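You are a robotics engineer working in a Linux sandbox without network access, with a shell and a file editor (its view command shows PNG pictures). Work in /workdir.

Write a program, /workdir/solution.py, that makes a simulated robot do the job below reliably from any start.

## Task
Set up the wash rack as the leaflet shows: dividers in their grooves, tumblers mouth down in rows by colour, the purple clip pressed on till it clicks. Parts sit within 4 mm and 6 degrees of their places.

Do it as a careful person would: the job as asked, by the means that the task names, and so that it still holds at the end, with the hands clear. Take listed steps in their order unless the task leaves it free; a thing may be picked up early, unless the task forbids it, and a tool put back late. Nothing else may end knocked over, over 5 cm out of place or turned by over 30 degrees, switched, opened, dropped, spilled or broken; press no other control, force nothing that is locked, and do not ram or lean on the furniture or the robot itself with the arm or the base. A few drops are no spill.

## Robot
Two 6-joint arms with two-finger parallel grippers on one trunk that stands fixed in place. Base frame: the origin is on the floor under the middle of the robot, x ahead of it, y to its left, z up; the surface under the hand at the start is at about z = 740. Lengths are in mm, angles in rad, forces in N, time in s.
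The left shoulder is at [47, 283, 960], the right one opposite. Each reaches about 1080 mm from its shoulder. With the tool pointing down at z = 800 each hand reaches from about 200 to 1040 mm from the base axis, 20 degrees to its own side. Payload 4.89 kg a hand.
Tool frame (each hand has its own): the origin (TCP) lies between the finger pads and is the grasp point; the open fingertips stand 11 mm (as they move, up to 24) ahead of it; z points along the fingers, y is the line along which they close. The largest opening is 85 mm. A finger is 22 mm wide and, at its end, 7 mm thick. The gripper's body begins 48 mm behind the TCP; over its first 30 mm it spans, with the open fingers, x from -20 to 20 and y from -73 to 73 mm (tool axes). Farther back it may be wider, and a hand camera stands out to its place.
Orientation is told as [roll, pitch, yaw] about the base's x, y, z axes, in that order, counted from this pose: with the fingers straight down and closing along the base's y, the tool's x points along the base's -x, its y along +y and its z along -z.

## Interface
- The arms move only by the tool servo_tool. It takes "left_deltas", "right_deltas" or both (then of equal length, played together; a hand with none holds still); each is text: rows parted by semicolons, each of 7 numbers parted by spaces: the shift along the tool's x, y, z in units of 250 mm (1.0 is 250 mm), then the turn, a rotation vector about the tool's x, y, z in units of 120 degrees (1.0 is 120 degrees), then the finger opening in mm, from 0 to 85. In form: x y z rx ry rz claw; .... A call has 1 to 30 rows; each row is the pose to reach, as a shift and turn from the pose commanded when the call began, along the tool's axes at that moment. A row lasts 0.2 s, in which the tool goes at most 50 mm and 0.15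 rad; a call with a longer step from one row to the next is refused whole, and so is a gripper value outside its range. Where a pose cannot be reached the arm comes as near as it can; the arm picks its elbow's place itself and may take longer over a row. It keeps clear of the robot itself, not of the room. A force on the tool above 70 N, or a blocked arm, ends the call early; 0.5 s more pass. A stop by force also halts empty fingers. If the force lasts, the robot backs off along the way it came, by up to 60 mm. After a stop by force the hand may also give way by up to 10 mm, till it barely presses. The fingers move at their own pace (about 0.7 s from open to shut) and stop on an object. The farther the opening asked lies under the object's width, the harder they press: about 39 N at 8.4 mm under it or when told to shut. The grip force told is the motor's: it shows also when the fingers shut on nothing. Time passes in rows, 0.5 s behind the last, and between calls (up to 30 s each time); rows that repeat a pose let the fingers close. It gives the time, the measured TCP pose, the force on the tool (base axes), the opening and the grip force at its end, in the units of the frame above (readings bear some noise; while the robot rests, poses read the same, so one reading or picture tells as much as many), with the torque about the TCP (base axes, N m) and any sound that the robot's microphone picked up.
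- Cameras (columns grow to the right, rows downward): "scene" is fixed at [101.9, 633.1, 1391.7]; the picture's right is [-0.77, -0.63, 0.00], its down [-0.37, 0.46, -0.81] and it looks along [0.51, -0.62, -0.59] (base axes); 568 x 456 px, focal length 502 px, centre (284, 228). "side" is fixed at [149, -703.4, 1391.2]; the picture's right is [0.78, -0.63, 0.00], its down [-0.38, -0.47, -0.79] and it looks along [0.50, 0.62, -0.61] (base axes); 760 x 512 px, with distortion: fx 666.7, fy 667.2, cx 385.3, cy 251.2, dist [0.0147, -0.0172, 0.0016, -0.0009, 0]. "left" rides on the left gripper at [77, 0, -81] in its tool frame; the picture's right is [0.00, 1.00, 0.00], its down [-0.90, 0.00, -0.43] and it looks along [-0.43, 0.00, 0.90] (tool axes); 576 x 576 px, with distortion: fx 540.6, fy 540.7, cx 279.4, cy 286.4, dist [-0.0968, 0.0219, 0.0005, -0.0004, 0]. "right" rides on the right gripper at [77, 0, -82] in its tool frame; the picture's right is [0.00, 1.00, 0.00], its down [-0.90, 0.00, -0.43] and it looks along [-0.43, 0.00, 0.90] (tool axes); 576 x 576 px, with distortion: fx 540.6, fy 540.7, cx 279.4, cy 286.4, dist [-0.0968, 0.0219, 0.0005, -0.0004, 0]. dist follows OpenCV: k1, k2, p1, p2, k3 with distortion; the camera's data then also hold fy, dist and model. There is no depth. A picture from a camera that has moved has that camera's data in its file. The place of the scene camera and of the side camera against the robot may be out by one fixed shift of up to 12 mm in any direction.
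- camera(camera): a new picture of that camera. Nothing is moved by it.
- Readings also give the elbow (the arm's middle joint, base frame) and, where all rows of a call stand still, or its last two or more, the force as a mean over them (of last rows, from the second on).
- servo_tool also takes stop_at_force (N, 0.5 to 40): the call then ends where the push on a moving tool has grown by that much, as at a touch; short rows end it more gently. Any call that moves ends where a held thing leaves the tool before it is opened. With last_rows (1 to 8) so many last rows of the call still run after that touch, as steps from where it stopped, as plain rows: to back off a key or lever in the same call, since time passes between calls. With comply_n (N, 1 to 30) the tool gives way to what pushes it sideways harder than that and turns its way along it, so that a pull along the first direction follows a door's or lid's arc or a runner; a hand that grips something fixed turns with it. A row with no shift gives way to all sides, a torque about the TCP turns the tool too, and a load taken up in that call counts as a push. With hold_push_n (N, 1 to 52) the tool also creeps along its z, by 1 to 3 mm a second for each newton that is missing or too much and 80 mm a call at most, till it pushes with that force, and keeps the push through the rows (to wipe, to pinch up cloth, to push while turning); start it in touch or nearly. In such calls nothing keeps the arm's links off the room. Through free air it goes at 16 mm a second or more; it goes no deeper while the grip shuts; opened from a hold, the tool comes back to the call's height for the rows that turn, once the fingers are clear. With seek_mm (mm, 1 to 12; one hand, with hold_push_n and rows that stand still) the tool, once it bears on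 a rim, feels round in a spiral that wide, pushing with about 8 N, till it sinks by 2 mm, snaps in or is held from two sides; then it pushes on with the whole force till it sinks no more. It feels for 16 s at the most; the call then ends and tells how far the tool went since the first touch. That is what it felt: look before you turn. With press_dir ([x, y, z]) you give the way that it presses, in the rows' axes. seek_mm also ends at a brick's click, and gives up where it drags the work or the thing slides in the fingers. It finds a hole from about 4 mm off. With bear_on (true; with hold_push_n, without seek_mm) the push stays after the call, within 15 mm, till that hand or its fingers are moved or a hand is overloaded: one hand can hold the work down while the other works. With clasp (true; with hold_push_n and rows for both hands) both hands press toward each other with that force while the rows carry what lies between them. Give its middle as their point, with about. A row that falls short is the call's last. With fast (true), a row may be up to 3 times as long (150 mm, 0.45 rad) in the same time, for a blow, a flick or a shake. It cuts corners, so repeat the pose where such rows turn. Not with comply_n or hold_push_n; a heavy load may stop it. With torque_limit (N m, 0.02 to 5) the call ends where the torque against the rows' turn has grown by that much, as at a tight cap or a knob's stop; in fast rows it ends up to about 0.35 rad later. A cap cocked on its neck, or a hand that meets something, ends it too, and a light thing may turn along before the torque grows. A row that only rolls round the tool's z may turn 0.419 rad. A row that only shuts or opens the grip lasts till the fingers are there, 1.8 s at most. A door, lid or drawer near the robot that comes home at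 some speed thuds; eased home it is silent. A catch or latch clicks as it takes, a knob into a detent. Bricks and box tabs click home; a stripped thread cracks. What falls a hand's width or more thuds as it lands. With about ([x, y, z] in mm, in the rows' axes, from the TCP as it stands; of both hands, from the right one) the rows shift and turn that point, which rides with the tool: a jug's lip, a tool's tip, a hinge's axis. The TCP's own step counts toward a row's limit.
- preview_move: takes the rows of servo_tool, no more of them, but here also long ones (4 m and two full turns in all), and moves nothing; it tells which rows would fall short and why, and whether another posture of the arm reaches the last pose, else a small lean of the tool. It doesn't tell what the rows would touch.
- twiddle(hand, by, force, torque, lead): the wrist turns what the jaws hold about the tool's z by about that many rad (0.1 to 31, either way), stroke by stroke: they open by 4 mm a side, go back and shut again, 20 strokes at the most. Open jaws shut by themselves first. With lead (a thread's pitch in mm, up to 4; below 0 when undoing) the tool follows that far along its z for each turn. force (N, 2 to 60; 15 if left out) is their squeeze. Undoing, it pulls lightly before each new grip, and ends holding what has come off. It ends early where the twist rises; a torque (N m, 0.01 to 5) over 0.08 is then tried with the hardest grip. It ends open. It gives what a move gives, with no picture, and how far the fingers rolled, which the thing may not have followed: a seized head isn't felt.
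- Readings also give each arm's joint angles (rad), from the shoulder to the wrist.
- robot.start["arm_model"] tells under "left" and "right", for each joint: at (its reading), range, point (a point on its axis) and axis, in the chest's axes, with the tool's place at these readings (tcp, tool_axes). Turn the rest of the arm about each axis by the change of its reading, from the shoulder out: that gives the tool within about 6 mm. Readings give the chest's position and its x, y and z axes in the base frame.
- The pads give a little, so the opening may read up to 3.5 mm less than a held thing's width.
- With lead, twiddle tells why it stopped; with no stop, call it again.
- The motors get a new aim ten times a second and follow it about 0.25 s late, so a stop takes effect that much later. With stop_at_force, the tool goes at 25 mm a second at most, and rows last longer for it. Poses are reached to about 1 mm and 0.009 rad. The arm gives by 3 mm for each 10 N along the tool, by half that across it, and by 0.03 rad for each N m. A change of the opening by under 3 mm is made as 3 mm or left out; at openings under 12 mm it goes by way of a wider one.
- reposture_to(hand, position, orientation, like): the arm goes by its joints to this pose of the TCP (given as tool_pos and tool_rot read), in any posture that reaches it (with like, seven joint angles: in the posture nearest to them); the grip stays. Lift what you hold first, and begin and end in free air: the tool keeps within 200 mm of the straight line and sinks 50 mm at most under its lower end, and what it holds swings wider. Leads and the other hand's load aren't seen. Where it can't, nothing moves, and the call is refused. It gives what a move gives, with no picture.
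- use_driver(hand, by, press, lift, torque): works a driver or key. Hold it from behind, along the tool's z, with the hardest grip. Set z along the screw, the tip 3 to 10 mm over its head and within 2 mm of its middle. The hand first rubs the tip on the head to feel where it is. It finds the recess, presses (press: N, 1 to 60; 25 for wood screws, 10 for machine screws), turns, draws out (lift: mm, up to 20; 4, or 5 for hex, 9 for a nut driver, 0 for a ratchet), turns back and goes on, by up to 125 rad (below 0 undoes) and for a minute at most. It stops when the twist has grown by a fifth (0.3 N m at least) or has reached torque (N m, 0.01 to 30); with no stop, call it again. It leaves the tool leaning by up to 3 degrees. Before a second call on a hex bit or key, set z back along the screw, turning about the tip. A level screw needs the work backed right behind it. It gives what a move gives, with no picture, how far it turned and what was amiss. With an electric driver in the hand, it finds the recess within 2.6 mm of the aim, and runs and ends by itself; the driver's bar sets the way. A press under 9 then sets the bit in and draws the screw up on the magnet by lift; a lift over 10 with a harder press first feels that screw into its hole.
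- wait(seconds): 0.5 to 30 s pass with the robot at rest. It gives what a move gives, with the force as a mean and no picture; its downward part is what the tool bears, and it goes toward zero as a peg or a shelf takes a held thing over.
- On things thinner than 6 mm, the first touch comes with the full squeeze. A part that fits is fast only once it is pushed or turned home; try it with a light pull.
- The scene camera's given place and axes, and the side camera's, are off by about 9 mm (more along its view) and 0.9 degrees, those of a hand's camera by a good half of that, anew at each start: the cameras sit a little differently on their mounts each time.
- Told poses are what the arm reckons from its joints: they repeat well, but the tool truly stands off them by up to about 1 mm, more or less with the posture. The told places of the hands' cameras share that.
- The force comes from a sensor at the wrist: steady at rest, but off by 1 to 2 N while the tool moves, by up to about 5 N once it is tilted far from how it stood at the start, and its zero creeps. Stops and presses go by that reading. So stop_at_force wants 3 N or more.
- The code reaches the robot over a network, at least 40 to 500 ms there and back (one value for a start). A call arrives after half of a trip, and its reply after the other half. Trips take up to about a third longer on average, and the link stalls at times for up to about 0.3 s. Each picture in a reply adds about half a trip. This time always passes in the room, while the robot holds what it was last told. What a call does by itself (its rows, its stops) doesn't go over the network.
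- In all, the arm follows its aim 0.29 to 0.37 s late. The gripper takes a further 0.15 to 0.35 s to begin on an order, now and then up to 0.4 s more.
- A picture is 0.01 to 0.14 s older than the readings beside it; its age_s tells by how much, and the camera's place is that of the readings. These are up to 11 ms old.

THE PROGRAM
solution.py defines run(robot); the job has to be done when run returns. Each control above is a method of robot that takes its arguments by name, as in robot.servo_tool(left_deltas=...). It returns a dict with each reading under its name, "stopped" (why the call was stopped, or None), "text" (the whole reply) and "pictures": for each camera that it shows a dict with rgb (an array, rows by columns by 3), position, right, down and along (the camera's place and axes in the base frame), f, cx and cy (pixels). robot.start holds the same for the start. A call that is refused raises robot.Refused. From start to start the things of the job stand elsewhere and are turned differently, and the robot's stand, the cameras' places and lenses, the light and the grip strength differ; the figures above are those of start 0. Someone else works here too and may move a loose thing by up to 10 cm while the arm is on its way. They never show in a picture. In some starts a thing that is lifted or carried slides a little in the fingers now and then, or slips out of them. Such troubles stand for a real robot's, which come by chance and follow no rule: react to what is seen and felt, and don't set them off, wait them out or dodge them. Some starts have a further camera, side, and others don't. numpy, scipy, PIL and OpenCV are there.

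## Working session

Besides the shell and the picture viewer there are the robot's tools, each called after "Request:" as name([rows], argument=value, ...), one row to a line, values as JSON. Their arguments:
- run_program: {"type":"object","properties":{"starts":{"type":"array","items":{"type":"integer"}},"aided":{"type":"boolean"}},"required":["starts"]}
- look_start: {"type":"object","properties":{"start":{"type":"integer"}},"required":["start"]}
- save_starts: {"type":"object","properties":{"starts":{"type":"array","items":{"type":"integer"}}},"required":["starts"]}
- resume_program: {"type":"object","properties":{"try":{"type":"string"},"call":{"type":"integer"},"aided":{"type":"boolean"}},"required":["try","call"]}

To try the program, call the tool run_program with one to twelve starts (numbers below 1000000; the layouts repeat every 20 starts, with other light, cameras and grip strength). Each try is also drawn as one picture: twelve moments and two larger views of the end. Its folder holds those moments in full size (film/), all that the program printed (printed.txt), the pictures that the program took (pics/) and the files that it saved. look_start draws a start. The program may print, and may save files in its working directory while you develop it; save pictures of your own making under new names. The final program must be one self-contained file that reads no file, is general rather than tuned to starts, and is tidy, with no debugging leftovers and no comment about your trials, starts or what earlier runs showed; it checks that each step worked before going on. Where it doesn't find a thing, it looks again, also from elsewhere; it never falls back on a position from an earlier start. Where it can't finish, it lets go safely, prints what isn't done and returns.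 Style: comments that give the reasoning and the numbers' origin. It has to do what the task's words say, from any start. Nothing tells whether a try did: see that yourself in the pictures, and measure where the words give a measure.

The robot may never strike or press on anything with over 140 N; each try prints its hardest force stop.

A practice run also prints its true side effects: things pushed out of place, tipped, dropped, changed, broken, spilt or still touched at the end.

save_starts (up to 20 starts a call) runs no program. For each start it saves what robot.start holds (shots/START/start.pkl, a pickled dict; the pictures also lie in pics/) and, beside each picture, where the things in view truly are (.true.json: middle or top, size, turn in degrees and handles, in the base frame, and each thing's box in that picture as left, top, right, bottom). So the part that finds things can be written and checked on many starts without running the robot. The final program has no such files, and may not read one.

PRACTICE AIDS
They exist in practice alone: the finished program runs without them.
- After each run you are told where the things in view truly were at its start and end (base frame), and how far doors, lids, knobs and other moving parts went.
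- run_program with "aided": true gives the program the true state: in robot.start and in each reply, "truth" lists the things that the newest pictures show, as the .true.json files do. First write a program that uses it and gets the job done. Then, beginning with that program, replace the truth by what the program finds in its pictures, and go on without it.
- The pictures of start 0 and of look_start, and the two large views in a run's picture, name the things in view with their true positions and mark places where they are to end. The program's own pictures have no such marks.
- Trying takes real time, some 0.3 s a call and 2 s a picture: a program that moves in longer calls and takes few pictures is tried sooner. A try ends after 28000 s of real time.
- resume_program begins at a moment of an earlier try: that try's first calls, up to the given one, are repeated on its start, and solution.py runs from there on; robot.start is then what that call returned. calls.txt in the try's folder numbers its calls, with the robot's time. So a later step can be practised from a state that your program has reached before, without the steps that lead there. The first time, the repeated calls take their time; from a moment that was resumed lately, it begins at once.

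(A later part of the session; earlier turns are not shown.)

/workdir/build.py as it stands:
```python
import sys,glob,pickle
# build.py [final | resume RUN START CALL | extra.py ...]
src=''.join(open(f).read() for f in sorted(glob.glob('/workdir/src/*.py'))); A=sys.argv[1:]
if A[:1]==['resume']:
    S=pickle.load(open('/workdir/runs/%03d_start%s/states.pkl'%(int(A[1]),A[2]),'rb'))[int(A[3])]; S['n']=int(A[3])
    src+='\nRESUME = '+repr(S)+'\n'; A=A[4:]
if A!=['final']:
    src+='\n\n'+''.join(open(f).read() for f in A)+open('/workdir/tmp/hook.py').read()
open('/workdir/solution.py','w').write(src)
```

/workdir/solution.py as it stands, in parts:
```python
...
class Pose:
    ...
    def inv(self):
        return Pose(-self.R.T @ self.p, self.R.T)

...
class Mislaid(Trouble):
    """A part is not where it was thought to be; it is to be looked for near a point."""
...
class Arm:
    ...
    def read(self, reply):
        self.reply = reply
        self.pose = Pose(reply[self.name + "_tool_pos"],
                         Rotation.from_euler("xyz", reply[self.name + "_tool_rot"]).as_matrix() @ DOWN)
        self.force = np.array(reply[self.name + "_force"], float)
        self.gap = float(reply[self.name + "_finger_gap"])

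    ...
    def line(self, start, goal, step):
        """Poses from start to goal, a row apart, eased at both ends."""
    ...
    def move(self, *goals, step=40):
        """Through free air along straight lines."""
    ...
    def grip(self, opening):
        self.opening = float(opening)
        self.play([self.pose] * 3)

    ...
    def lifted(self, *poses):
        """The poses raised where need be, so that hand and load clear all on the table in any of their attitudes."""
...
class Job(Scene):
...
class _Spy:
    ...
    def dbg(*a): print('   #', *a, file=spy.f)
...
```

```bash
cd /workdir && cat src/c_motion.py
```

```text
UPPER_AND_FOREARM, WRIST_ASIDE, WRIST_LINK, WRIST_TO_TCP = 817.0, 134.0, 100.0, 242.0
JOINT_RADII = np.array([60, 70, 85.0])
SPIN_LIMIT = 3.054 - 0.1
CLEAR_HEIGHT = 106.0
LET_GO = 12.0


class Trouble(Exception):
    """A step did not go as planned; the step is begun anew from a fresh look."""


class Mislaid(Trouble):
    """A part is not where it was thought to be; it is to be looked for near a point."""

    def __init__(self, part, near, what):
        super().__init__(f"the {part.colour} {part.name} {what}")
        self.part, self.near = part, near


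@functools.lru_cache
def hand_points(opening, width):
    """The hand as points in the tool frame while it shuts from an opening to a width, and the room to leave around each."""
    inner, tip = opening / 2, tip_reach(width)
    boxes = [((63, -15, -115), (98, 15, -83), 5), ((-55, -20, -120), (-30, 20, -82), 5),
             ((-20, -45, -100), (20, 45, -48), 3), ((-30, -30, -190), (30, 30, -100), 10)]
    for side in (-1, 1):
        boxes += [((-11, side * inner, tip - 6), (11, side * (inner + 7), tip), 0),
                  ((-11, side * inner, tip - 38), (11, side * (inner + 12), tip - 6), 0),
                  ((-20, side * inner, tip - 60), (20, side * (inner + 33), tip - 44), 2),
                  ((-20, side * inner, -80), (20, side * (inner / 2 + 52), tip - 60), 2)]
    points = np.array([(*point, pad) for low, high, pad in boxes for point in itertools.product(
        *(np.linspace(a, b, 2 + int(abs(b - a) / (5.6 + 2 * pad))) for a, b in zip(low, high)))])
    return points[:, :3], points[:, 3]


def way_in(pose):
    """The steepest way up that stays in the plane of the pads: along it the open hand comes and goes."""
    closing = pose.R[:, 1]
    return unit(EZ - closing * closing[2] - 0.01 * pose.R[:, 2])


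class Arm:
    def __init__(self, robot, name):
        self.robot, self.name = robot, name
        self.side = 1 if name == "left" else -1
        self.base = np.add(robot.start["chest position"], robot.start["arm_model"][name]["point"][0])
        self.fix, self.neutral = np.zeros(6), None
        self.opening, self.table = 85.0, TABLE_GUESS
        self.rest = Pose((450, 500 * self.side, 1100), DOWN)
        self.part = self.grasp = self.held = self.source = None
        self.hindered = []
        self.read(robot.start)

    def read(self, reply):
        self.reply = reply
        self.pose = Pose(reply[self.name + "_tool_pos"],
                         Rotation.from_euler("xyz", reply[self.name + "_tool_rot"]).as_matrix() @ DOWN)
        self.force = np.array(reply[self.name + "_force"], float)
        self.gap = float(reply[self.name + "_finger_gap"])

    def posture(self, pose):
        """For a tool pose: reach to spare (mm), the last joint's angle, the arm's heading and the wrist's joints."""
        z = pose.R[:, 2]
        wrist = pose.p - WRIST_TO_TCP * z
        out = wrist - self.base
        heading = np.arctan2(out[1], out[0]) + self.side * np.arcsin(min(1, WRIST_ASIDE / np.hypot(*out[:2])))
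        across = np.array([-np.sin(heading), np.cos(heading), 0])
        link = unit(np.cross(z, across))
        bend = wrist - WRIST_LINK * link
        end = bend + self.side * WRIST_ASIDE * across
        stretch = np.linalg.norm(end - self.base)
        spare = min(UPPER_AND_FOREARM - stretch, stretch - 220, 1000 * (0.9 - abs(z @ across)))
        spin = np.arctan2(np.cross(link, pose.R[:, 0]) @ z, -link @ pose.R[:, 0])
        return spare, spin, heading, np.array([wrist, bend, end])

    def reaches(self, *poses, spare=8):
        return all(p[0] > spare and abs(p[1]) < SPIN_LIMIT for p in map(self.posture, poses))

    def swing_and_yaw(self, pose):
        """A tool's attitude as a swing from straight down and a yaw, the yaw counted as the last joint winds."""
        z = pose.R[:, 2]
        axis = np.cross(-EZ, z)
        swing = axis / max(np.linalg.norm(axis), 1e-9) * np.arccos(np.clip(-z[2], -1, 1))
        level = Rotation.from_rotvec(-swing).as_matrix() @ pose.R @ DOWN
        _, spin, heading, _ = self.posture(pose)
        yaw = np.arctan2(level[1, 0], level[0, 0])
        return np.r_[swing, yaw + 2 * np.pi * round((spin + heading - yaw) / (2 * np.pi))]

    def line(self, start, goal, step):
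        """Poses from start to goal, a row apart, eased at both ends."""
        a, b = self.swing_and_yaw(start), self.swing_and_yaw(goal)
        rows = max(np.linalg.norm(goal.p - start.p) / step, (np.linalg.norm((b - a)[:3]) + abs(b - a)[3]) / 0.14)
        count = max(1, int(np.ceil(rows)))
        pace = np.ones(count) if count < 2 else np.r_[0.5, np.ones(count - 1), 0.5]
        poses = []
        for share in np.cumsum(pace) / pace.sum():
            mix = a + (b - a) * share
            poses.append(Pose(start.p + (goal.p - start.p) * share,
                              Rotation.from_rotvec(mix[:3]).as_matrix() @ hand_axes(mix[3])))
        return poses

    def play(self, poses, **options):
        """Runs poses as rows, 28 a call; tells why it was stopped, or None."""
        for first in range(0, len(poses), 28):
            back = (poses[first - 1] if first else self.pose).inv()
            rows = []
            for pose in poses[first:first + 28]:
                delta = back * pose
                numbers = [*delta.p / 250, *Rotation.from_matrix(delta.R).as_rotvec() / np.radians(120), self.opening]
                rows.append(" ".join(f"{number:.5f}" for number in numbers))
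            self.read(self.robot.servo_tool(**{self.name + "_deltas": "; ".join(rows)}, **options))
            stopped = self.reply["stopped"]
            if self.part and (self.gap < 0.8 * self.grasp.width - 2 or "left the tool" in (stopped or "")):
                part, self.part = self.part, None
                raise Mislaid(part, self.pose.p, "slipped out of the hand")
            if stopped:
                return stopped
        return None

    def move(self, *goals, step=40):
        """Through free air along straight lines."""
        for _ in range(2):
            poses = []
            for goal in goals:
                poses += self.line(poses[-1] if poses else self.pose, goal, step)
            stopped = self.play(poses + poses[-1:])
            goals = goals[-1:]
            if stopped:
                break
            if self.pose.gap_to(goals[0])[0] < 5:
                return
        self.hindered.append(goals[0])
        raise Trouble(f"the {self.name} hand was {stopped or 'short of its goal'}")

    def settle(self, goal):
        """Moves there and trims what the first move leaves over."""
        for _ in range(3):
            self.move(goal, step=25)
            distance, angle = self.pose.gap_to(goal)
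            if distance < 0.7 and angle < 0.007:
                break

    def feel(self, goal, force, step=5):
        """Goes slowly towards the goal; tells whether it was stopped by a touch."""
        return self.play(self.line(self.pose, goal, step), stop_at_force=force) is not None

    def grip(self, opening):
        self.opening = float(opening)
        self.play([self.pose] * 3)

    def release(self):
        """Opens just enough to free the part and draws back from it."""
        self.part = None
        self.grip(self.grasp.width + LET_GO)
        self.move(self.pose.shifted(45 * way_in(self.pose)), step=15)

    def look(self, anchored=True):
        picture = self.robot.camera(camera=self.name)["pictures"][self.name]
        view = View(picture, self.neutral, self.fix, self.gap)
        if anchored:
            view.told = view.told.shifted(self.pose.p - view.tool.p)
            view.correct(self.fix)
        return view

    def eye_pose(self, target, distance, axes):
        """The tool pose with these axes at which the camera has the target in the middle of its picture."""
        return Pose(target - axes @ (MOUNT.p + distance * MOUNT.R[:, 2]), axes)

    def viewpoint(self, target, distance, yaw):
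        """As eye_pose for a hand pointing down, but leant outwards as far as the arm's reach asks for."""
        out = unit((target - self.base) * [1, 1, 0])
        for lean in np.radians(np.arange(0, 50, 5)):
            pose = self.eye_pose(target, distance, turn(np.cross(out, EZ), lean) @ hand_axes(yaw))
            if self.reaches(pose, spare=15):
                return pose
        return None

    def heading_to(self, point):
        return self.posture(Pose(point, DOWN))[2]

    def lifted(self, *poses):
        """The poses raised where need be, so that hand and load clear all on the table in any of their attitudes."""
        points = hand_points(0, 0)[0]
        if self.part:
            points = np.vstack([points, self.held(self.part.points)])
        hanging = max(max(-(points @ pose.R[2]).min(), pose.p[2] - (self.posture(pose)[3][:, 2] - JOINT_RADII).min())
                      for pose in [poses[0], *self.line(poses[0], poses[-1], 100)])
        return [pose.shifted(max(0, self.table + CLEAR_HEIGHT + hanging - pose.p[2]) * EZ) for pose in poses]

    def travel(self, goal, opening=None):
        """Straight up, across and down to the goal; the fingers change their opening only when they are up."""
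        start, end = self.lifted(self.pose, goal)
        stops = [start] if start.p[2] > self.pose.p[2] + 2 else []
        if opening not in (None, self.opening):
            if stops:
                self.move(stops.pop())
            self.opening = opening
        self.move(*stops, *[end] * int(end.p[2] > goal.p[2] + 2), goal, step=30 if self.part else 40)


class Planner:
    """Chooses how an arm takes and sets down a part among obstacles."""

    def __init__(self, arm, blocks):
        self.arm, self.blocks, self.known = arm, blocks, {}

    def strain(self, pose, opening, width):
        """How awkward a working pose is; infinite where it is out of reach or the hand would touch something."""
        key = (*np.round(pose.p, 1), *np.round(pose.R, 2).flat, opening, width)
            self.known[key] = self.judge(pose, opening, width)

    def judge(self, pose, opening, width):
        _, spin, heading, joints = self.arm.posture(pose)
        z = pose.R[:, 2]
        inward = max(0, -z[0] * np.cos(heading) - z[1] * np.sin(heading))
        points, pads = hand_points(opening, width)
        points, pads = np.vstack([joints, pose(points)]), np.r_[JOINT_RADII, pads]
        if inward > 0.45 or (points[:, 2] - pads).min() < self.arm.table or not self.arm.reaches(pose, pose.shifted(105 * EZ)):
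            return np.inf
        low = points[:, 2] - pads < self.arm.table + 150
        points, pads = points[low], pads[low]
        points, pads = np.vstack([points, points[pads == 0] + 30 * way_in(pose)]), np.r_[pads, pads[pads == 0]]
        strain = (spin / np.pi) ** 2 + 6 * (1 + z[2]) + 4 * inward
        strain += 10 * sum(np.less(pose.gap_to(other), (80, 0.35)).all() for other in self.arm.hindered)
        coarse = np.vstack([points[:3], points[::25]])
        for block in self.blocks:
            if len(points) and block.distance(coarse).min() < 100:
                room = (block.distance(points) - pads).min()
                if room < 1:
                    return np.inf
                strain += 3 * np.exp(-room / 4)
        return strain

    def picks(self, pose, grasps):
        """The grasps that can be had on a part in this pose, each with its strain; the easiest first."""
        picks = [(grasp.cost + self.strain(pose * grasp.pose, grasp.opening, grasp.width), grasp) for grasp in grasps]
        return sorted((pick for pick in picks if pick[0] < np.inf), key=lambda pick: pick[0])

    def carry(self, part, pose, goals, grasps=None):
        """The least strain with which a part gets from a pose to one of the goals, that grasp and that goal; or None."""
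        least, best = np.inf, None
        for cost, grasp in self.picks(pose, grasps or part.grasps(pose)):
            if cost >= least:
                break
            for goal in goals:
                total = cost + self.strain(goal * grasp.pose, grasp.width + LET_GO, grasp.width)
                if total < least:
                    least, best = total, (total, grasp, goal)
        return best
```

```bash
cd /workdir && sed -n 1,330p src/d_job.py
```

```text
CELL = 70.0
KINDS = {"blue": Divider, "yellow": Divider, "purple": Clip, "red": Tumbler, "green": Tumbler, "orange": Tumbler}


class Place:
    """Where a part of a colour belongs in the rack's frame, and how far beside that it is to go in."""

    def __init__(self, colour, pose, entry=(0, 0, 0)):
        self.colour, self.pose, self.entry = colour, pose, np.array(entry, float)


CLIP_PLACE = Place("purple", Pose((RACK_HALF - RACK_WALL / 2, 0, RACK_HEIGHT)))
PLACES = [*(Place("blue", Pose((0, y, RACK_FLOOR))) for y in (-GROOVE, GROOVE)),
          *(Place("yellow", Pose((x, 0, RACK_FLOOR), turn(EZ, np.pi / 2))) for x in (-GROOVE, GROOVE)),
          CLIP_PLACE,
          *(Place(colour, Pose((x, y, RACK_FLOOR)), (-1.8 * (x > 0 and y == 0), 0, 0))
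            for colour, x in (("red", -CELL), ("green", 0), ("orange", CELL)) for y in (-CELL, 0, CELL))]


class Scene:
    """What is known of the things on the table, and the ways of finding out."""

    def __init__(self, robot):
        self.left, self.right = Arm(robot, "left"), Arm(robot, "right")
        self.rack = None
        self.loose, self.seated, self.slots, self.footing = [], {}, [], []

    def use(self, arm):
        """Takes the other arm out of the way, unless that one holds out a part."""
        other = self.right if arm is self.left else self.left
        if other.part is None and other.pose.gap_to(other.rest)[0] > 30:
            other.travel(other.rest)
        return arm

    def arms_for(self, colour, point):
        """Both arms, first the one on whose side a point is; over the rack, the one that works with this colour."""
        aside = point[1] - self.rack.p[1] + (-170 if KINDS[colour] is Tumbler else 170)
        return (self.left, self.right) if aside > 0 else (self.right, self.left)

    def parts(self):
        for place, part in self.seated.items():
            part.pose = self.rack * place.pose
        return self.loose + list(self.seated.values())

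    def blocks(self, but=None):
        return (rack_blocks(self.rack) + [block for slot in self.slots for block in stand_blocks(slot)]
                + [part.block() for part in self.parts() if part is not but])

    def in_rack(self, point, margin=0):
        return np.abs(self.rack.inv()(point)[:2]).max() < RACK_HALF + margin

    def look_at(self, arm, spot, distance, swing=0.0):
        """A picture of a spot from above, or None where the arm cannot get there."""
        pose = arm.viewpoint(spot, distance, arm.heading_to(spot) + swing)
        if pose is None:
            return None
        self.use(arm).travel(pose, None if arm.part else 85)
        return arm.look()

    def survey(self):
        """Finds the rack, calibrates both cameras on it and notes what stands on either side of it."""
        for arm, y in ((self.right, -330), (self.left, 60)):
            arm.neutral = None
            self.use(arm).travel(Pose((560, y, 1220), DOWN), 85)
            view = arm.look()
            arm.neutral, arm.fix = view.neutral, match_fingers([view])[0]
        view.correct(arm.fix)
        for spot in ((700, 0), (650, 200), (650, -200), (850, 0), (550, 0)):
            rough, _ = find_rack(view, arm.table, view.on_level(view.centre, arm.table)[0], 230, True)
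            view = self.look_at(arm, rough(30 * EZ), 400)
            self.rack, agree = find_rack(view, arm.table, rough.p, 90, True) if view else (None, 0)
            dbg('rack', rough.p, agree)
            if agree > 0.6:
                break
            view = self.look_at(arm, np.array([*spot, arm.table]), 520)
        else:
            raise Trouble("the rack was not found")
        views = self.calibrate(self.left)
        scores = nub_scores(self.rack, views)
        dbg('nubs', scores)
        if np.diff(np.sort(scores))[-1] < 0.5:
            raise Trouble("the rack's white nubs were not found")
        self.rack = self.rack * spins(4)[scores.argmax()]
        self.calibrate(self.right)
        for colour, aside in (("red", -300), ("blue", 330)):
            self.take_stock(colour, self.rack.p + aside * EY)
        self.footing = [self.rack([x, y, 0]) for x in (-RACK_HALF, RACK_HALF) for y in (-RACK_HALF, RACK_HALF)]
        self.footing += [point for part in self.loose for point in part.pose(part.probe[::4])]

    def calibrate(self, arm):
        heading, views = self.use(arm).heading_to(self.rack.p), {}
        for distance, yaw in ((350, 0), (330, 1.4), (220, 0.5), (330, -1.4)):
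            arm.travel(arm.viewpoint(self.rack(30 * EZ), distance, heading + yaw))
            views[distance, yaw] = arm.look(anchored=False)
        views = [views[key] for key in sorted(views)]
        found = calibrate(views, self.rack)
        if found is None:
            raise Trouble(f"the {arm.name} camera could not be calibrated on the rack")
        arm.fix, self.rack = found
        arm.table = self.rack.p[2]
        dbg('cal', arm.name, arm.fix, self.rack.p)
        return views

    def renew_rack(self, arm, view, radius=0):
        """Fits the rack to a picture, if need be anywhere within a radius; tells whether that worked."""
        prior = Pose([*self.rack.p[:2], arm.table], self.rack.R)
        rack, agree = fit_rack(prior, view) if radius else fit_rack(prior, view, (1.3, 1.2))
        if agree < 0.8 and radius:
            rack, agree = max((rack, agree), find_rack(view, arm.table, prior.p, radius), key=lambda fit: fit[1])
        dbg('rack', radius, prior.inv()(rack.p), np.degrees(np.arctan2(rack.R[1, 0], rack.R[0, 0])).round(2), round(agree, 2))
        rack = facing_like(rack, prior)
        if agree < 0.6 or rack.gap_to(prior)[0] > 2 + 2 * radius:
            return False
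        self.rack = rack
        return rack.gap_to(prior)[0] < 25

    def see_rack(self, arm):
        """Looks at the rack from above and renews its pose; gives the picture."""
        for distance, swing in ((330, 0), (430, 0), (330, 0), (400, 0.8), (400, -0.8), (330, 0)):
            view = self.look_at(arm, self.rack(30 * EZ), distance, swing)
            if view and self.renew_rack(arm, view, 130):
                return view
        raise Trouble("the rack was not found")

    def take_stock(self, colour, spot):
        """Looks over a spot and renews the list of loose parts of that colour's kind there."""
        kind, arm = KINDS[colour], self.arms_for(colour, spot)[0]
        view = self.look_at(arm, spot, 480)
        if view is None:
            return
        unseen = []
        for part in [part for part in self.loose if isinstance(part, kind)]:
            if not (part.standing and kind is not Clip):
                if fit_part(part, part.pose, [view], [2, 2, 1, 0, 0, 0], (4, 2))[1] > 0.3:
                    blank_out(view, part.colour, [part])
                    continue
            self.loose.remove(part)
            if view.shows(view.project(part.pose(part.probe))).mean() < 0.8:
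                unseen.append(part)
        found = []
        for colour in [colour for colour in KINDS if KINDS[colour] is kind and kind is not Clip]:
            finder, level = (standing_tumblers, 0) if kind is Tumbler else (standing_dividers, STAND_FLOOR)
            found += [(kind(colour, pose), agree) for pose, agree in finder(kind(colour), view, arm.table + level)
                      if not self.in_rack(pose.p, 15) and np.linalg.norm(pose.p - self.rack.p) < 650]
        dbg('stock', [(p.colour, p.centre[:2].round().tolist(), round(float(a), 2)) for p, a in found], len(unseen))
        for part in [part for part, _ in sorted(found, key=lambda fit: -fit[1])] + unseen:
            if self.missing(part.colour) and all(np.linalg.norm(part.centre - other.centre) > 35 for other in self.parts()):
                part.standing = part.standing or part not in unseen
                self.loose.append(part)
        if kind is Divider:
            self.note_slots([part.pose for part, _ in found])

    def note_slots(self, poses):
        for pose in poses:
            self.slots = [slot for slot in self.slots if slot.gap_to(pose)[0] > 30] + [pose]

    def missing(self, colour):
        return sum(place.colour == colour for place in PLACES) > sum(part.colour == colour for part in self.parts())

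    def hunt(self, colour, near=None):
        """Finds a part that is not on the list, in whatever attitude: first near a point, then all over the table."""
        part, level = KINDS[colour](colour), np.array([1, 1, 0])
        side = -1 if isinstance(part, Tumbler) else 1
        spots = [] if near is None else [(near * level + self.rack.p[2] * EZ, 0)]
        spots += [(self.rack.p + (x, side * y, 0), swing) for x, swing in ((-60, 0), (30, 1), (-120, -1))
                  for y in (280, 500, 0, -280, -500)]
        for spot, swing in spots:
            view = self.look_at(self.arms_for(colour, spot)[0], spot, 450, swing)
            if view is None:
                continue
            blank_out(view, colour, self.parts())
            patches = [view.on_level(uv.mean(0), spot[2] + 30)[0] for uv in blobs(view, colour, part.least_area)]
            dbg('hunt', colour, spot, [p.round() for p in patches])
            for point in [point for point in patches if np.linalg.norm(point - spot) < 280][:2]:
                if self.locate(part, point):
                    return part
        raise Trouble(f"one {colour} {part.name} is nowhere to be seen")

    def locate(self, part, point):
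        """Looks at a point from three sides for a part's pose; puts the part on the list if it is there."""
        arm, views = self.arms_for(part.colour, point)[0], []
        for swing in (-1.1, 0, 1.1):
            yaw = arm.heading_to(point) + swing
            pose = arm.eye_pose(point, part.view_distance, hand_axes(yaw, 0.2))
            if not arm.reaches(pose):
                pose = arm.viewpoint(point, part.view_distance, yaw)
            if pose:
                self.use(arm).travel(arm.lifted(pose)[0], 85)
                views.append(arm.look())
                blank_out(views[-1], part.colour, self.parts())
                views[-1].blocks = self.blocks()
        part.pose, agree = search_pose(part, views, point) if len(views) > 1 else (None, 0)
        dbg('locate', part.pose and (part.centre, part.pose.R[2], part.pose.R[:, 0]), agree)
        if agree < 0.45:
            return False
        part.tidy_pose(arm.table)
        if part.pose(part.points)[:, 2].min() < arm.table + 4:
            self.footing.append(part.centre)
        self.loose.append(part)
        return True

    def on_table(self, point, margin):
        """Whether a point is among, or within a margin of, things that were seen standing on the table."""
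        hull = cv2.convexHull(np.float32(self.footing)[:, :2].copy())
        return cv2.pointPolygonTest(hull, tuple(point[:2]), True) > -margin

    def free_spots(self, part, room):
        """Spots just over the table with this much room, short of the leaflet behind the rack; those near a part first."""
        grid = part.centre * [1, 1, 0] + [(x, y, self.rack.p[2] + 1.5) for x in range(-300, 301, 20) for y in range(-600, 601, 20)]
        grid = grid[np.min([block.distance(grid) for block in self.blocks(part)], axis=0) > room]
        spots = []
        for spot in sorted(grid, key=lambda spot: np.linalg.norm(spot - part.centre)):
            if (spot[0] < self.rack.p[0] + 60 and not self.in_rack(spot) and self.on_table(spot, 1)
                    and all(np.linalg.norm(spot - other) > 50 for other in spots)):
                spots.append(spot)
        return spots


class Job(Scene):
    def __init__(self, robot):
        super().__init__(robot)
        self.clicked, self.mislaid = False, None

    def next_step(self):
        """The first thing that is still to be done, as a method and its arguments; None when all is done."""
        if not self.footing:
            return (self.survey,)
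        for place in PLACES:
            if place not in self.seated:
                return self.fill, place
            if place is CLIP_PLACE and not self.clicked:
                return (self.press_clip,)
        return None

    def recover(self, trouble):
        """Sets back what a hand still holds, and forgets what is no longer known."""
        if isinstance(trouble, Mislaid):
            self.mislaid = trouble.part.colour, trouble.near
            self.loose = [part for part in self.loose if part is not trouble.part]
            self.seated = {place: part for place, part in self.seated.items() if part is not trouble.part}
        for arm in (self.left, self.right):
            if arm.part:
                part = arm.part
                try:
                    self.set_down(arm, arm.source)
                except Trouble:
                    pass
                self.recover(Mislaid(part, arm.pose.p, "was set back"))

    def fill(self, place):
        """Brings a part to a place, or one step nearer to that."""
        kind = KINDS[place.colour]
        if self.mislaid:
            (colour, near), self.mislaid = self.mislaid, None
            if self.adopt(self.hunt(colour, near)):
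                return
        wanted = [part.centre for part in self.loose if part.colour == place.colour and part.standing]
        if wanted:
            self.take_stock(place.colour, np.mean(wanted, 0) * [1, 1, 0] + self.rack.p[2] * EZ)
        for colour in KINDS:
            while KINDS[colour] is kind and self.missing(colour):
                if self.adopt(self.hunt(colour)):
                    return
        for part in self.loose:
            if isinstance(part, kind) and not part.upright and kind is not Divider:
                return self.stand_up(part) or self.make_room(part)
        # A part that has strayed goes first: it may lie in the others' way.
        parts = [part for part in self.loose if part.colour == place.colour]
        parts = [part for part in parts if not part.standing] or parts
        plans = [(plan[0] + 3 * rank, arm, part, *plan[1:]) for part in parts
                 for rank, arm in enumerate(self.arms_for(part.colour, part.centre))
                 for plan in [Planner(arm, self.blocks(part)).carry(part, part.pose, self.goals(part, place))] if plan]
        cost, arm, part, grasp, goal = min(plans, key=lambda plan: plan[0], default=(np.inf, None, parts[0], None, None))
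        # Above this strain the hand lies nearly level, with the wrist down among the other things.
        if cost > 11 and kind is Divider and not part.upright and self.hand_over(part, place):
            return
        if arm is None:
            return self.make_room(part)
        dbg('plan', part.colour, round(cost, 2), arm.name, (part.pose * grasp.pose).R[:, 2], (goal * grasp.pose).R[:, 2], grasp.pose.p, grasp.opening)
        self.take(arm, part, grasp)
        self.insert(arm, place, goal)

    def goals(self, part, place):
        return [(self.rack * place.pose * spin).shifted(part.proud * EZ) for spin in part.symmetry]

    def adopt(self, part):
        """Counts a part that was found sitting in a place of its own as seated there."""
        for place in PLACES:
            if place.colour == part.colour and place not in self.seated:
                offset = (self.rack * place.pose).inv() * part.pose
                turned = min(offset.gap_to(spin)[1] for spin in part.symmetry) * (len(part.symmetry) == 2)
                if (np.hypot(*offset.p[:2]) < 2.5 and -3 < offset.p[2] < 2.5 + part.proud
                        and offset.R[2, 2] > np.cos(0.07) and turned < 0.07):
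                    self.loose.remove(part)
                    self.seated[place] = part
                    return True
        return False

    def shift(self, part, goals):
        """Sets a loose part down in one of some poses on the table; tells whether there was a way to."""
        for arm in self.arms_for(part.colour, part.centre):
            planner = Planner(arm, self.blocks(part))
            plan = planner.carry(part, part.pose, goals(planner))
            if plan:
                cost, grasp, goal = plan
                dbg('shift', part.colour, round(cost, 2), (part.pose * grasp.pose).R[:, 2], (goal * grasp.pose).R[:, 2], goal.p, goal.R[2])
                self.take(arm, part, grasp)
                self.set_down(arm, goal)
                self.mislaid = part.colour, goal(part.middle)
                return True
        return False

    def stand_up(self, part):
        """Stands a fallen part on a bare spot; where no grasp allows that, lays it down the right way round first."""
        spots = self.free_spots(part, np.ptp(part.points[:, 2]) / 2 + 20)[:10]
        standing = [part.resting(spot, spin.R) for spot in spots for spin in spins(12)]
        lying = [part.resting(spot, spin.R @ part.lying) for spot in spots[:5] for spin in spins(8)]
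        return (self.shift(part, lambda planner: standing)
                or self.shift(part, lambda planner: [pose for pose in lying if planner.carry(part, pose, standing)]))

    def hand_over(self, part, place):
        """Lifts a lying divider by its long edges; the other hand takes it by its faces and puts it in its place."""
        giver, taker = self.arms_for(part.colour, part.centre)
        for giver, taker in ((giver, taker), (taker, giver)):
            # Tilted half way, the divider is taken from above by both hands, which stand square to each other.
            axes = turn(EZ, np.pi * (taker is self.left)) @ turn(EX, np.pi / 4)
            meeting = Pose((650, self.rack.p[1], giver.table + 200), axes)
            first = Planner(giver, self.blocks(part)).carry(part, part.pose, [meeting], part.edge_grasps())
            if first is None:
                continue
```

```bash
cd /workdir && sed -n 331,800p src/d_job.py; echo ------; cat tmp/hook.py; echo -----; cat tmp/inj.py; echo -----; cat tmp/m.py
```

```text
            apart = [grasp for grasp in part.grasps(meeting) if abs(grasp.pose.p[0] - first[1].pose.p[0]) > 65]
            second = Planner(taker, self.blocks(part)).carry(part, meeting, self.goals(part, place), apart)
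            if second:
                dbg('hand over', giver.name, first[0], first[1].pose.p, first[1].opening, second[0], second[1].pose.p)
                self.take(giver, part, first[1])
                giver.travel(meeting * giver.held.inv())
                part.pose = giver.pose * giver.held
                self.loose.append(part)
                self.take(taker, part, second[1])
                taker.source = max(self.slots, key=lambda slot: min(
                    [500] + [np.linalg.norm(slot.p - other.centre) for other in self.loose]))
                giver.release()
                self.insert(self.use(taker), place, second[2])
                return True
        return False

    def can_take(self, part, pose, blocks):
        grasps = part.grasps(pose) + (part.edge_grasps() if isinstance(part, Divider) else [])
        return any(Planner(arm, blocks).picks(pose, grasps) for arm in (self.left, self.right))

    def make_room(self, stray):
        """For a part that cannot be taken: moves a tumbler away from it, or else pushes the part into the open."""
        near = [part for part in self.loose if isinstance(part, Tumbler) and part.upright and part is not stray
                and np.linalg.norm(part.centre - stray.centre) < 160]
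        for part in sorted(near, key=lambda part: np.linalg.norm(part.centre - stray.centre)):
            goals = [Pose(spot, part.pose.R) for spot in self.free_spots(part, 50) if np.linalg.norm(spot - stray.centre) > 170]
            if self.shift(part, lambda planner: goals[:4]):
                return
        for distance, way in itertools.product((35, 60, 100, 150), stray.ways()):
            if self.push(stray, way, distance):
                return
        raise Mislaid(stray, stray.centre, "cannot be taken where it lies")

    def push(self, part, way, distance):
        """Pushes a part along with the shut fingertips, if it has room to go and can be taken afterwards."""
        blocks, points, after = self.blocks(part), part.pose(part.points), part.pose.shifted(distance * way)
        buried = [sum((block.distance(part.pose(part.probe) + along * way) == 0).sum() for block in blocks)
                  for along in range(0, distance + 10, 5)]
        if max(buried) > buried[0] + 1 or not self.on_table(after(part.middle), 30) or not self.can_take(part, after, blocks):
            return False
        rear = points[points @ way < (points @ way).min() + 8]
        rear = (rear.min(0) + rear.max(0)) / 2 - 12 * way
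        # Behind its rear end; a flat part with no room there is pressed on and dragged, as the pads grip better than it.
        holds = [(rear - depth * EZ, False, -depth / 10) for depth in (10, 3, -4)]
        if np.ptp(points[:, 2]) < 20:
            holds.append((np.r_[part.centre[:2], points[:, 2].max() + 2], True, 3))
        options = []
        for arm in (self.left, self.right):
            planner, out = Planner(arm, blocks), unit((rear - arm.base) * [1, 1, 0])
            for lean, spin, (tips, drags, cost) in itertools.product((0, 0.25, 0.5), spins(4), holds):
                axes = turn(np.cross(out, EZ), lean) @ spin.R @ hand_axes(np.arctan2(way[1], way[0]))
                tips = np.r_[tips[:2], max(tips[2], arm.table + 0.5) + np.abs(axes[2, :2]) @ (11, 7)]
                start = Pose(tips - tip_reach(0) * axes[:, 2], axes)
                path = [start.shifted(along * way) for along in np.linspace(0 if drags else -12, distance, 6)]
                options.append((cost + max(planner.strain(pose, 0, 0) for pose in path), arm, path, drags))
        strain, arm, path, drags = min(options, key=lambda option: option[0])
        if strain == np.inf:
            return False
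        dbg('push', way, distance, arm.name, strain, path[0].p, drags)
        self.use(arm).travel(path[0].shifted(60 * EZ), 0)
        arm.feel(path[0].shifted(-15 * drags * EZ), 4)
        end = arm.pose.shifted(path[-1].p - path[0].p)
        if drags:
            arm.play([arm.pose] * 4 + arm.line(arm.pose, end, 5), hold_push_n=8, press_dir=(-arm.pose.R[2]).tolist())
        else:
            arm.feel(end, 6)
            arm.move(arm.pose.shifted(-8 * way))
        arm.move(arm.pose.shifted(60 * EZ), step=15)
        self.loose.remove(part)
        self.mislaid = part.colour, after(part.middle)
        return True

    def take(self, arm, part, grasp):
        """Makes sure of a part's pose from just above it, grips it and lifts it clear."""
        target = part.pose * grasp.pose
        eye, keep = target.shifted(60 * way_in(target)), None
        if isinstance(part, Divider) and part.upright:
            axes = hand_axes(np.arctan2(-target.R[1, 0], -target.R[0, 0]), -0.26)
            high = Pose(part.centre + 45 * unit(target.R[:, 0] * [1, 1, 0]) + 275 * EZ - axes @ MOUNT.p, axes)
            eye, keep = high if arm.reaches(high) else eye, above(40)
        self.use(arm).travel(eye, grasp.opening)
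        spreads = [10, 10, 1, 0, 0, 100 * (len(part.symmetry) == 2)] if part.upright else [3, 3, 1, 0, 0, 20]
        view = arm.look()
        view.blocks = self.blocks(part)
        pose, agree = fit_part(part, part.pose, [view], spreads, (6, 3, 1.5), keep)
        dbg('aim', pose.p - part.pose.p, round(agree, 2))
        if agree < 0.45:
            raise Mislaid(part, part.centre, "is not where it was")
        part.pose, target = pose, pose * grasp.pose
        arm.settle(target.shifted(40 * way_in(target)))
        if arm.feel(target, 5) and arm.pose.gap_to(target)[0] > 2.5:
            arm.move(target.shifted(60 * way_in(target)), step=15)
            raise Mislaid(part, part.centre, "could not be reached round")
        arm.grip(0)
        if not -3.6 < arm.gap - grasp.width < 3:
            arm.grip(grasp.opening)
            arm.move(target.shifted(60 * way_in(target)), step=15)
            raise Mislaid(part, part.centre, "was not between the fingers")
        miss = arm.pose.inv() * target
        miss = Pose(miss.p * [1, 0, 1], turn(EY, Rotation.from_matrix(miss.R).as_rotvec()[1]))
        arm.part, arm.grasp, arm.held, arm.source = part, grasp, miss * grasp.pose.inv(), pose
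        self.loose.remove(part)
        arm.move(*arm.lifted(arm.pose), step=12)

    def set_down(self, arm, pose):
        """Lowers the held part until it bears on something at about this pose, and lets go."""
        target = pose * arm.held.inv()
        arm.travel(target.shifted(25 * EZ))
        arm.feel(target.shifted(-4 * EZ), 4, 3)
        arm.release()

    def insert(self, arm, place, goal):
        """Carries the held part over its place (at the pose goal), feels it in, lets go and checks how it sits."""
        part, goal = arm.part, self.rack.inv() * goal

        def at(height, aside=np.zeros(3)):
            return self.rack * goal.shifted(aside + height * EZ) * arm.held.inv()
        arm.travel(*arm.lifted(at(0)))
        view = arm.look()
        if not isinstance(part, Divider):
            seen, agree = fit_part(part, view.tool * arm.held, [view], [6, 0.5, 6, 10, 150, 10], axes=view.tool.R)
            seen = view.tool.inv() * seen
            dbg('in hand', seen.p - arm.held.p, np.degrees(Rotation.from_matrix(seen.R @ arm.held.R.T).as_rotvec()), round(agree, 2))
            if agree > 0.45:
                arm.held = seen
        if not self.renew_rack(arm, view):
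            self.see_rack(arm)
            if not arm.reaches(at(0), at(100)):
                raise Trouble("the rack has been moved out of this grasp's reach")
            arm.travel(*arm.lifted(at(0)))
        for shift in part.shifts:
            aside = place.entry + goal.R @ shift
            if arm.pose.p[2] > at(part.hover + 3).p[2]:
                arm.feel(at(part.hover, aside), 5)
            arm.settle(at(part.hover, aside))
            if aside.any() and isinstance(part, Tumbler) and not arm.feel(at(25, aside), 5):
                aside = np.zeros(3)
            arm.feel(at(-2, aside), part.force)
            left = arm.pose.p[2] - at(0).p[2]
            if part.slack < left < part.entered:
                arm.feel(at(-2, aside), 16)
                left = arm.pose.p[2] - at(0).p[2]
            dbg('seat', shift, (self.rack.inv()(arm.pose.p) - self.rack.inv()(at(0).p)))
            if left < part.slack:
                arm.release()
                self.seated[place], arm.hindered = part, []
                return self.inspect(arm)
            arm.move(at(part.hover, aside), step=12)
        raise Trouble(f"the {part.colour} {part.name} does not go in")

    def inspect(self, arm):
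        """Checks the seated parts of the latest kind from above."""
        view = self.see_rack(arm)
        latest = self.parts()[-1]
        for part in reversed([part for part in self.seated.values() if type(part) is type(latest)]):
            view.blocks, top = self.blocks(part), above(part.points[:, 2].max() - 13)
            spreads = [5, 5, 0.5 if isinstance(part, Tumbler) else 3, 0, 0, 0]
            pose, agree = fit_part(part, part.pose, [view], spreads, (5, 3, 2), top, self.rack.R)
            offset = self.rack.R.T @ (pose.p - part.pose.p)
            dbg('placed' if part is latest else '  earlier', part.colour, offset, round(agree, 2))
            if agree < (0.5 if part is latest else 0.25) or np.hypot(*offset[:2]) > 3 or offset[2] > 3.5 + part.proud:
                raise Mislaid(part, part.centre, "does not sit in its place")

    def press_clip(self):
        """Presses the clip home with the shut fingertips and listens for the click."""
        clip = self.seated[CLIP_PLACE]
        top, options = self.rack(CLIP_PLACE.pose(CLIP_HALF * EZ)), []
        for rank, arm in enumerate((self.left, self.right)):
            planner, out = Planner(arm, self.blocks(clip)), unit((top - arm.base) * [1, 1, 0])
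            for lean, spin in itertools.product(np.radians([0, 8, 16, 24, 32]), spins(4)):
                axes = turn(np.cross(out, EZ), lean) @ self.rack.R @ spin.R @ DOWN
                edge = axes[:, :2] @ (np.array([11, 7]) * np.clip(-8 * axes[2, :2], -1, 1))
                pose = Pose(top - edge - tip_reach(0) * axes[:, 2], axes)
                options.append((planner.strain(pose, 0, 0) + 3 * rank + 0.3 * abs(axes[:, 0] @ self.rack.R[:, 0]), arm, pose))
        strain, arm, pose = min(options, key=lambda option: option[0])
        if strain == np.inf:
            raise Trouble("the clip is out of reach")
        self.use(arm).travel(pose.shifted(25 * EZ), 0)
        arm.settle(pose.shifted(20 * EZ))
        touched = arm.feel(pose.shifted(-3 * EZ), 5, 3)
        heard = arm.reply["text"]
        dbg('touch', touched, arm.pose.p - pose.p)
        for force in (36, 50):
            if touched and "snap" not in heard:
                arm.play([arm.pose] * 8, hold_push_n=force, press_dir=(-arm.pose.R[2]).tolist())
                heard += arm.reply["text"]
                dbg('pressed', arm.pose.p - pose.p)
        arm.move(pose.shifted(40 * EZ), step=15)
        self.inspect(arm)
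        if "snap" not in heard:
            raise Trouble("the clip has not clicked")
        self.clicked = True


def run(robot):
    job, tries = Job(robot), collections.Counter()
    while (step := job.next_step()) and tries[step] < 14:
        tries[step] += 1
        try:
            step[0](*step[1:])
        except (Trouble, robot.Refused) as trouble:
            print("Trying again:", trouble)
            dbg('TROUBLE', trouble)
            job.recover(trouble)
    for arm in (job.left, job.right):
        arm.travel(arm.rest, 85)
    undone = [f"{place.colour} {KINDS[place.colour].name}" for place in PLACES if place not in job.seated]
    undone += [] if job.clicked else ["the clip's click"]
    print("Not done: " + ", ".join(undone) if undone else "The rack is set up.")
------

import pickle, traceback
np.set_printoptions(precision=2, suppress=True, linewidth=170)
_run = run
LOG = []
class _Spy:
    def __init__(s, robot):
        s._r = robot; s.start = dict(robot.start, arm_model={'left':{'point':[[60,420,0]]},'right':{'point':[[60,-420,0]]}}) if 'arm_model' not in robot.start else robot.start; s.Refused = robot.Refused; s.n = 0; s.last = {k: v for k, v in robot.start.items() if k not in ('pictures', 'arm_model')}; s.f = open('trace.txt', 'w'); s.k = 0
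    def __getattr__(s, name):
        def call(**kw):
            r = getattr(s._r, name)(**kw); s.n += 1
            if name == 'camera':
                p = dict(r['pictures'][kw['camera']]); p['rgb'] = cv2.imencode('.png', p['rgb'])[1]
                LOG.append((s.last, p, kw['camera'], s.n)); print(s.n, 'PIC', len(LOG) - 1, kw['camera'], file=s.f)
            elif 'time_s' in r:
                s.last = r; h = 'left' if 'left_deltas' in kw else 'right'
                extra = [l for l in r['text'].split('\n') if not l.startswith(('left_', 'right_', 'time_s', 'chest', 'left joints', 'right joints'))]
                print(s.n, r['time_s'], name[:5], h[0], r[h + '_tool_pos'], r[h + '_tool_rot'], 'F', r[h + '_force'], 'gap', r[h + '_finger_gap'], r[h + '_grasp_force'], {k: v for k, v in kw.items() if 'deltas' not in k} or '', extra or '', file=s.f)
            return r
        return call
FITS = []
_fit = fit_part
def fit_part(part, pose, views, *a, **k):
    r = _fit(part, pose, views, *a, **k)
    FITS.append((len(LOG) - 1, len(views), part.colour, (pose.p, pose.R), (r[0].p, r[0].R), r[1]))
    return r
STATES = {}
def _pp(P): return (P.p.tolist(), P.R.tolist())
def get_state(J):
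    J.parts()
    part = lambda q: (q.colour, _pp(q.pose), q.standing)
    return dict(rack=_pp(J.rack), loose=[part(q) for q in J.loose], seated={PLACES.index(k): part(q) for k, q in J.seated.items()},
                slots=[_pp(q) for q in J.slots], footing=np.array(J.footing).tolist(), clicked=J.clicked, mislaid=J.mislaid and (J.mislaid[0], J.mislaid[1].tolist()),
                arms={a.name: (a.fix.tolist(), a.neutral.tolist(), float(a.table), float(a.opening)) for a in (J.left, J.right)})
def set_state(J, S):
    def part(t):
        q = KINDS[t[0]](t[0], Pose(*t[1])); q.standing = t[2]; return q
    J.rack = Pose(*S['rack']); J.loose = [part(t) for t in S['loose']]; J.seated = {PLACES[k]: part(t) for k, t in S['seated'].items()}
    J.slots = [Pose(*q) for q in S['slots']]; J.footing = list(np.array(S['footing'])); J.clicked = S['clicked']; J.mislaid = S['mislaid'] and (S['mislaid'][0], np.array(S['mislaid'][1]))
    for a in (J.left, J.right): f, n, a.table, a.opening = S['arms'][a.name]; a.fix = np.array(f); a.neutral = np.array(n, np.float32)
_next = Job.next_step
def _next_step(J):
    if not J.footing and 'RESUME' in globals():
        set_state(J, RESUME)
        for a in (J.left, J.right): dbg('cal', a.name, a.fix, J.rack.p)
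    if J.footing: STATES[J.left.robot.n] = get_state(J); print('   = STATE', J.left.robot.n, file=J.left.robot.f)
    return _next(J)
Job.next_step = _next_step
def run(robot):
    spy = _Spy(robot)
    if 'RESUME' in globals(): spy.n = RESUME['n']
    global dbg
    def dbg(*a): print('   #', *a, file=spy.f)
    try: _run(spy)
    except Exception: print(traceback.format_exc()[-900:]); print(traceback.format_exc(), file=spy.f)
    spy.f.close(); pickle.dump(LOG, open('log.pkl', 'wb')); pickle.dump(FITS, open('fits.pkl', 'wb')); pickle.dump(STATES, open('states.pkl', 'wb'))
-----
# practice only: drops one part on purpose, and ends the try once that step is done
INJ = dict(kind=Divider, done=False)
_take = Job.take
def _take_and_drop(J, arm, part, grasp):
    src = part.pose
    _take(J, arm, part, grasp)
    if isinstance(part, INJ['kind']) and not INJ['done']:
        INJ['done'] = len(J.seated) + 1
        rng = np.random.default_rng(int(abs(J.rack.p[0] * 1000 + arm.fix[0] * 1e4)))
        mode = rng.choice(list(MODES))
        if mode == 'B': P = src * Pose((rng.normal() * 5, rng.choice([-1, 1]) * rng.uniform(12, 28), rng.uniform(20, 70)), turn(EZ, rng.normal() * .05))
        if mode == 'A': P = src * Pose((0, 0, rng.uniform(60, 100)), turn(EZ, rng.normal() * .15) @ turn(EY, rng.normal() * .1))
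        if mode == 'C': P = Pose(J.free_spots(part, 50)[0] + 70 * EZ, src.R @ turn(EX, rng.choice([-.3, .3])))
        if mode == 'F':
            far = max(J.slots, key=lambda q: q.p[1]); o = far.R[:, 1] * np.sign(far.R[1, 1])
            P = Pose(far.p + 50 * o + 50 * EZ, turn(far.R[:, 0] * np.sign(np.cross(EZ, o) @ far.R[:, 0]), .5) @ src.R)
        if mode == 'L': P = src * Pose((rng.normal() * 5, rng.choice([-1, 1]) * 22, 30), turn(EX, rng.choice([-1, 1]) * .35))
        if mode == 'D': P = Pose(J.rack.p + np.r_[rng.normal(size=2) * 30, 106], turn(EZ, rng.normal() * .4) @ src.R)
        if mode == 'T': P = Pose(src.p + np.r_[rng.normal(size=2) * 8, 95], turn(turn(EZ, rng.uniform(0, 7))[0], rng.uniform(.25, .45)) @ src.R)
        dbg('INJECT', mode, P.p)
        arm.travel(P * arm.held.inv()); arm.part = None; arm.grip(min(85, grasp.width + 25))
        raise Mislaid(part, arm.pose.p, 'was dropped for practice')
Job.take = _take_and_drop
_ns = Job.next_step
Job.next_step = lambda J: None if INJ['done'] and len(J.seated) >= INJ['done'] else _ns(J)
-----
MODES='FFLLD'
```

```bash
cd /workdir && cat > tmp/inj2.py <<'EOF'
# practice only: opens the hand at a random point of the carry, for the parts listed in DROPS (numbers of seated parts)
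_insert = Job.insert
_DONE = set()
def _insert_or_drop(J, arm, place, goal):
    rng = np.random.default_rng(int(abs(arm.fix[0] * 1e5)) + len(J.seated))
    global DROPS
    if callable(DROPS): DROPS = DROPS(rng)
    if len(J.seated) in DROPS and len(J.seated) not in _DONE:
        _DONE.add(len(J.seated))
        part = arm.part
        a, b = arm.lifted(arm.pose, goal * arm.held.inv())
        path = arm.line(a, b, 10)
        share = rng.uniform(*SHARE)
        dbg('INJECT', part.colour, round(share, 2))
        arm.move(a, path[int(share * (len(path) - 1))]); arm.part = None; arm.grip(min(85, arm.grasp.width + 25))
        raise Mislaid(part, arm.pose.p, 'was dropped for practice')
    return _insert(J, arm, place, goal)
Job.insert = _insert_or_drop
_ns = Job.next_step
Job.next_step = lambda J: None if len(J.seated) > LAST and not J.mislaid else _ns(J)
EOF
cat > tmp/m.py <<'EOF'
DROPS = lambda rng: (int(rng.integers(5, 9)), int(rng.integers(9, 14)))
SHARE = (0.0, 1.0)
LAST = 99
EOF
python build.py tmp/inj2.py tmp/m.py && python -c "import ast;ast.parse(open('solution.py').read())" && cat tmp/s.sh
```

```text
#!/bin/bash
# s.sh run start : the dbg lines of a try
grep "#\|Error\|heard" /workdir/runs/$(printf %03d $1)_start$2/trace.txt | sed 's/^ *# //' | cut -c1-${3:-170}
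```

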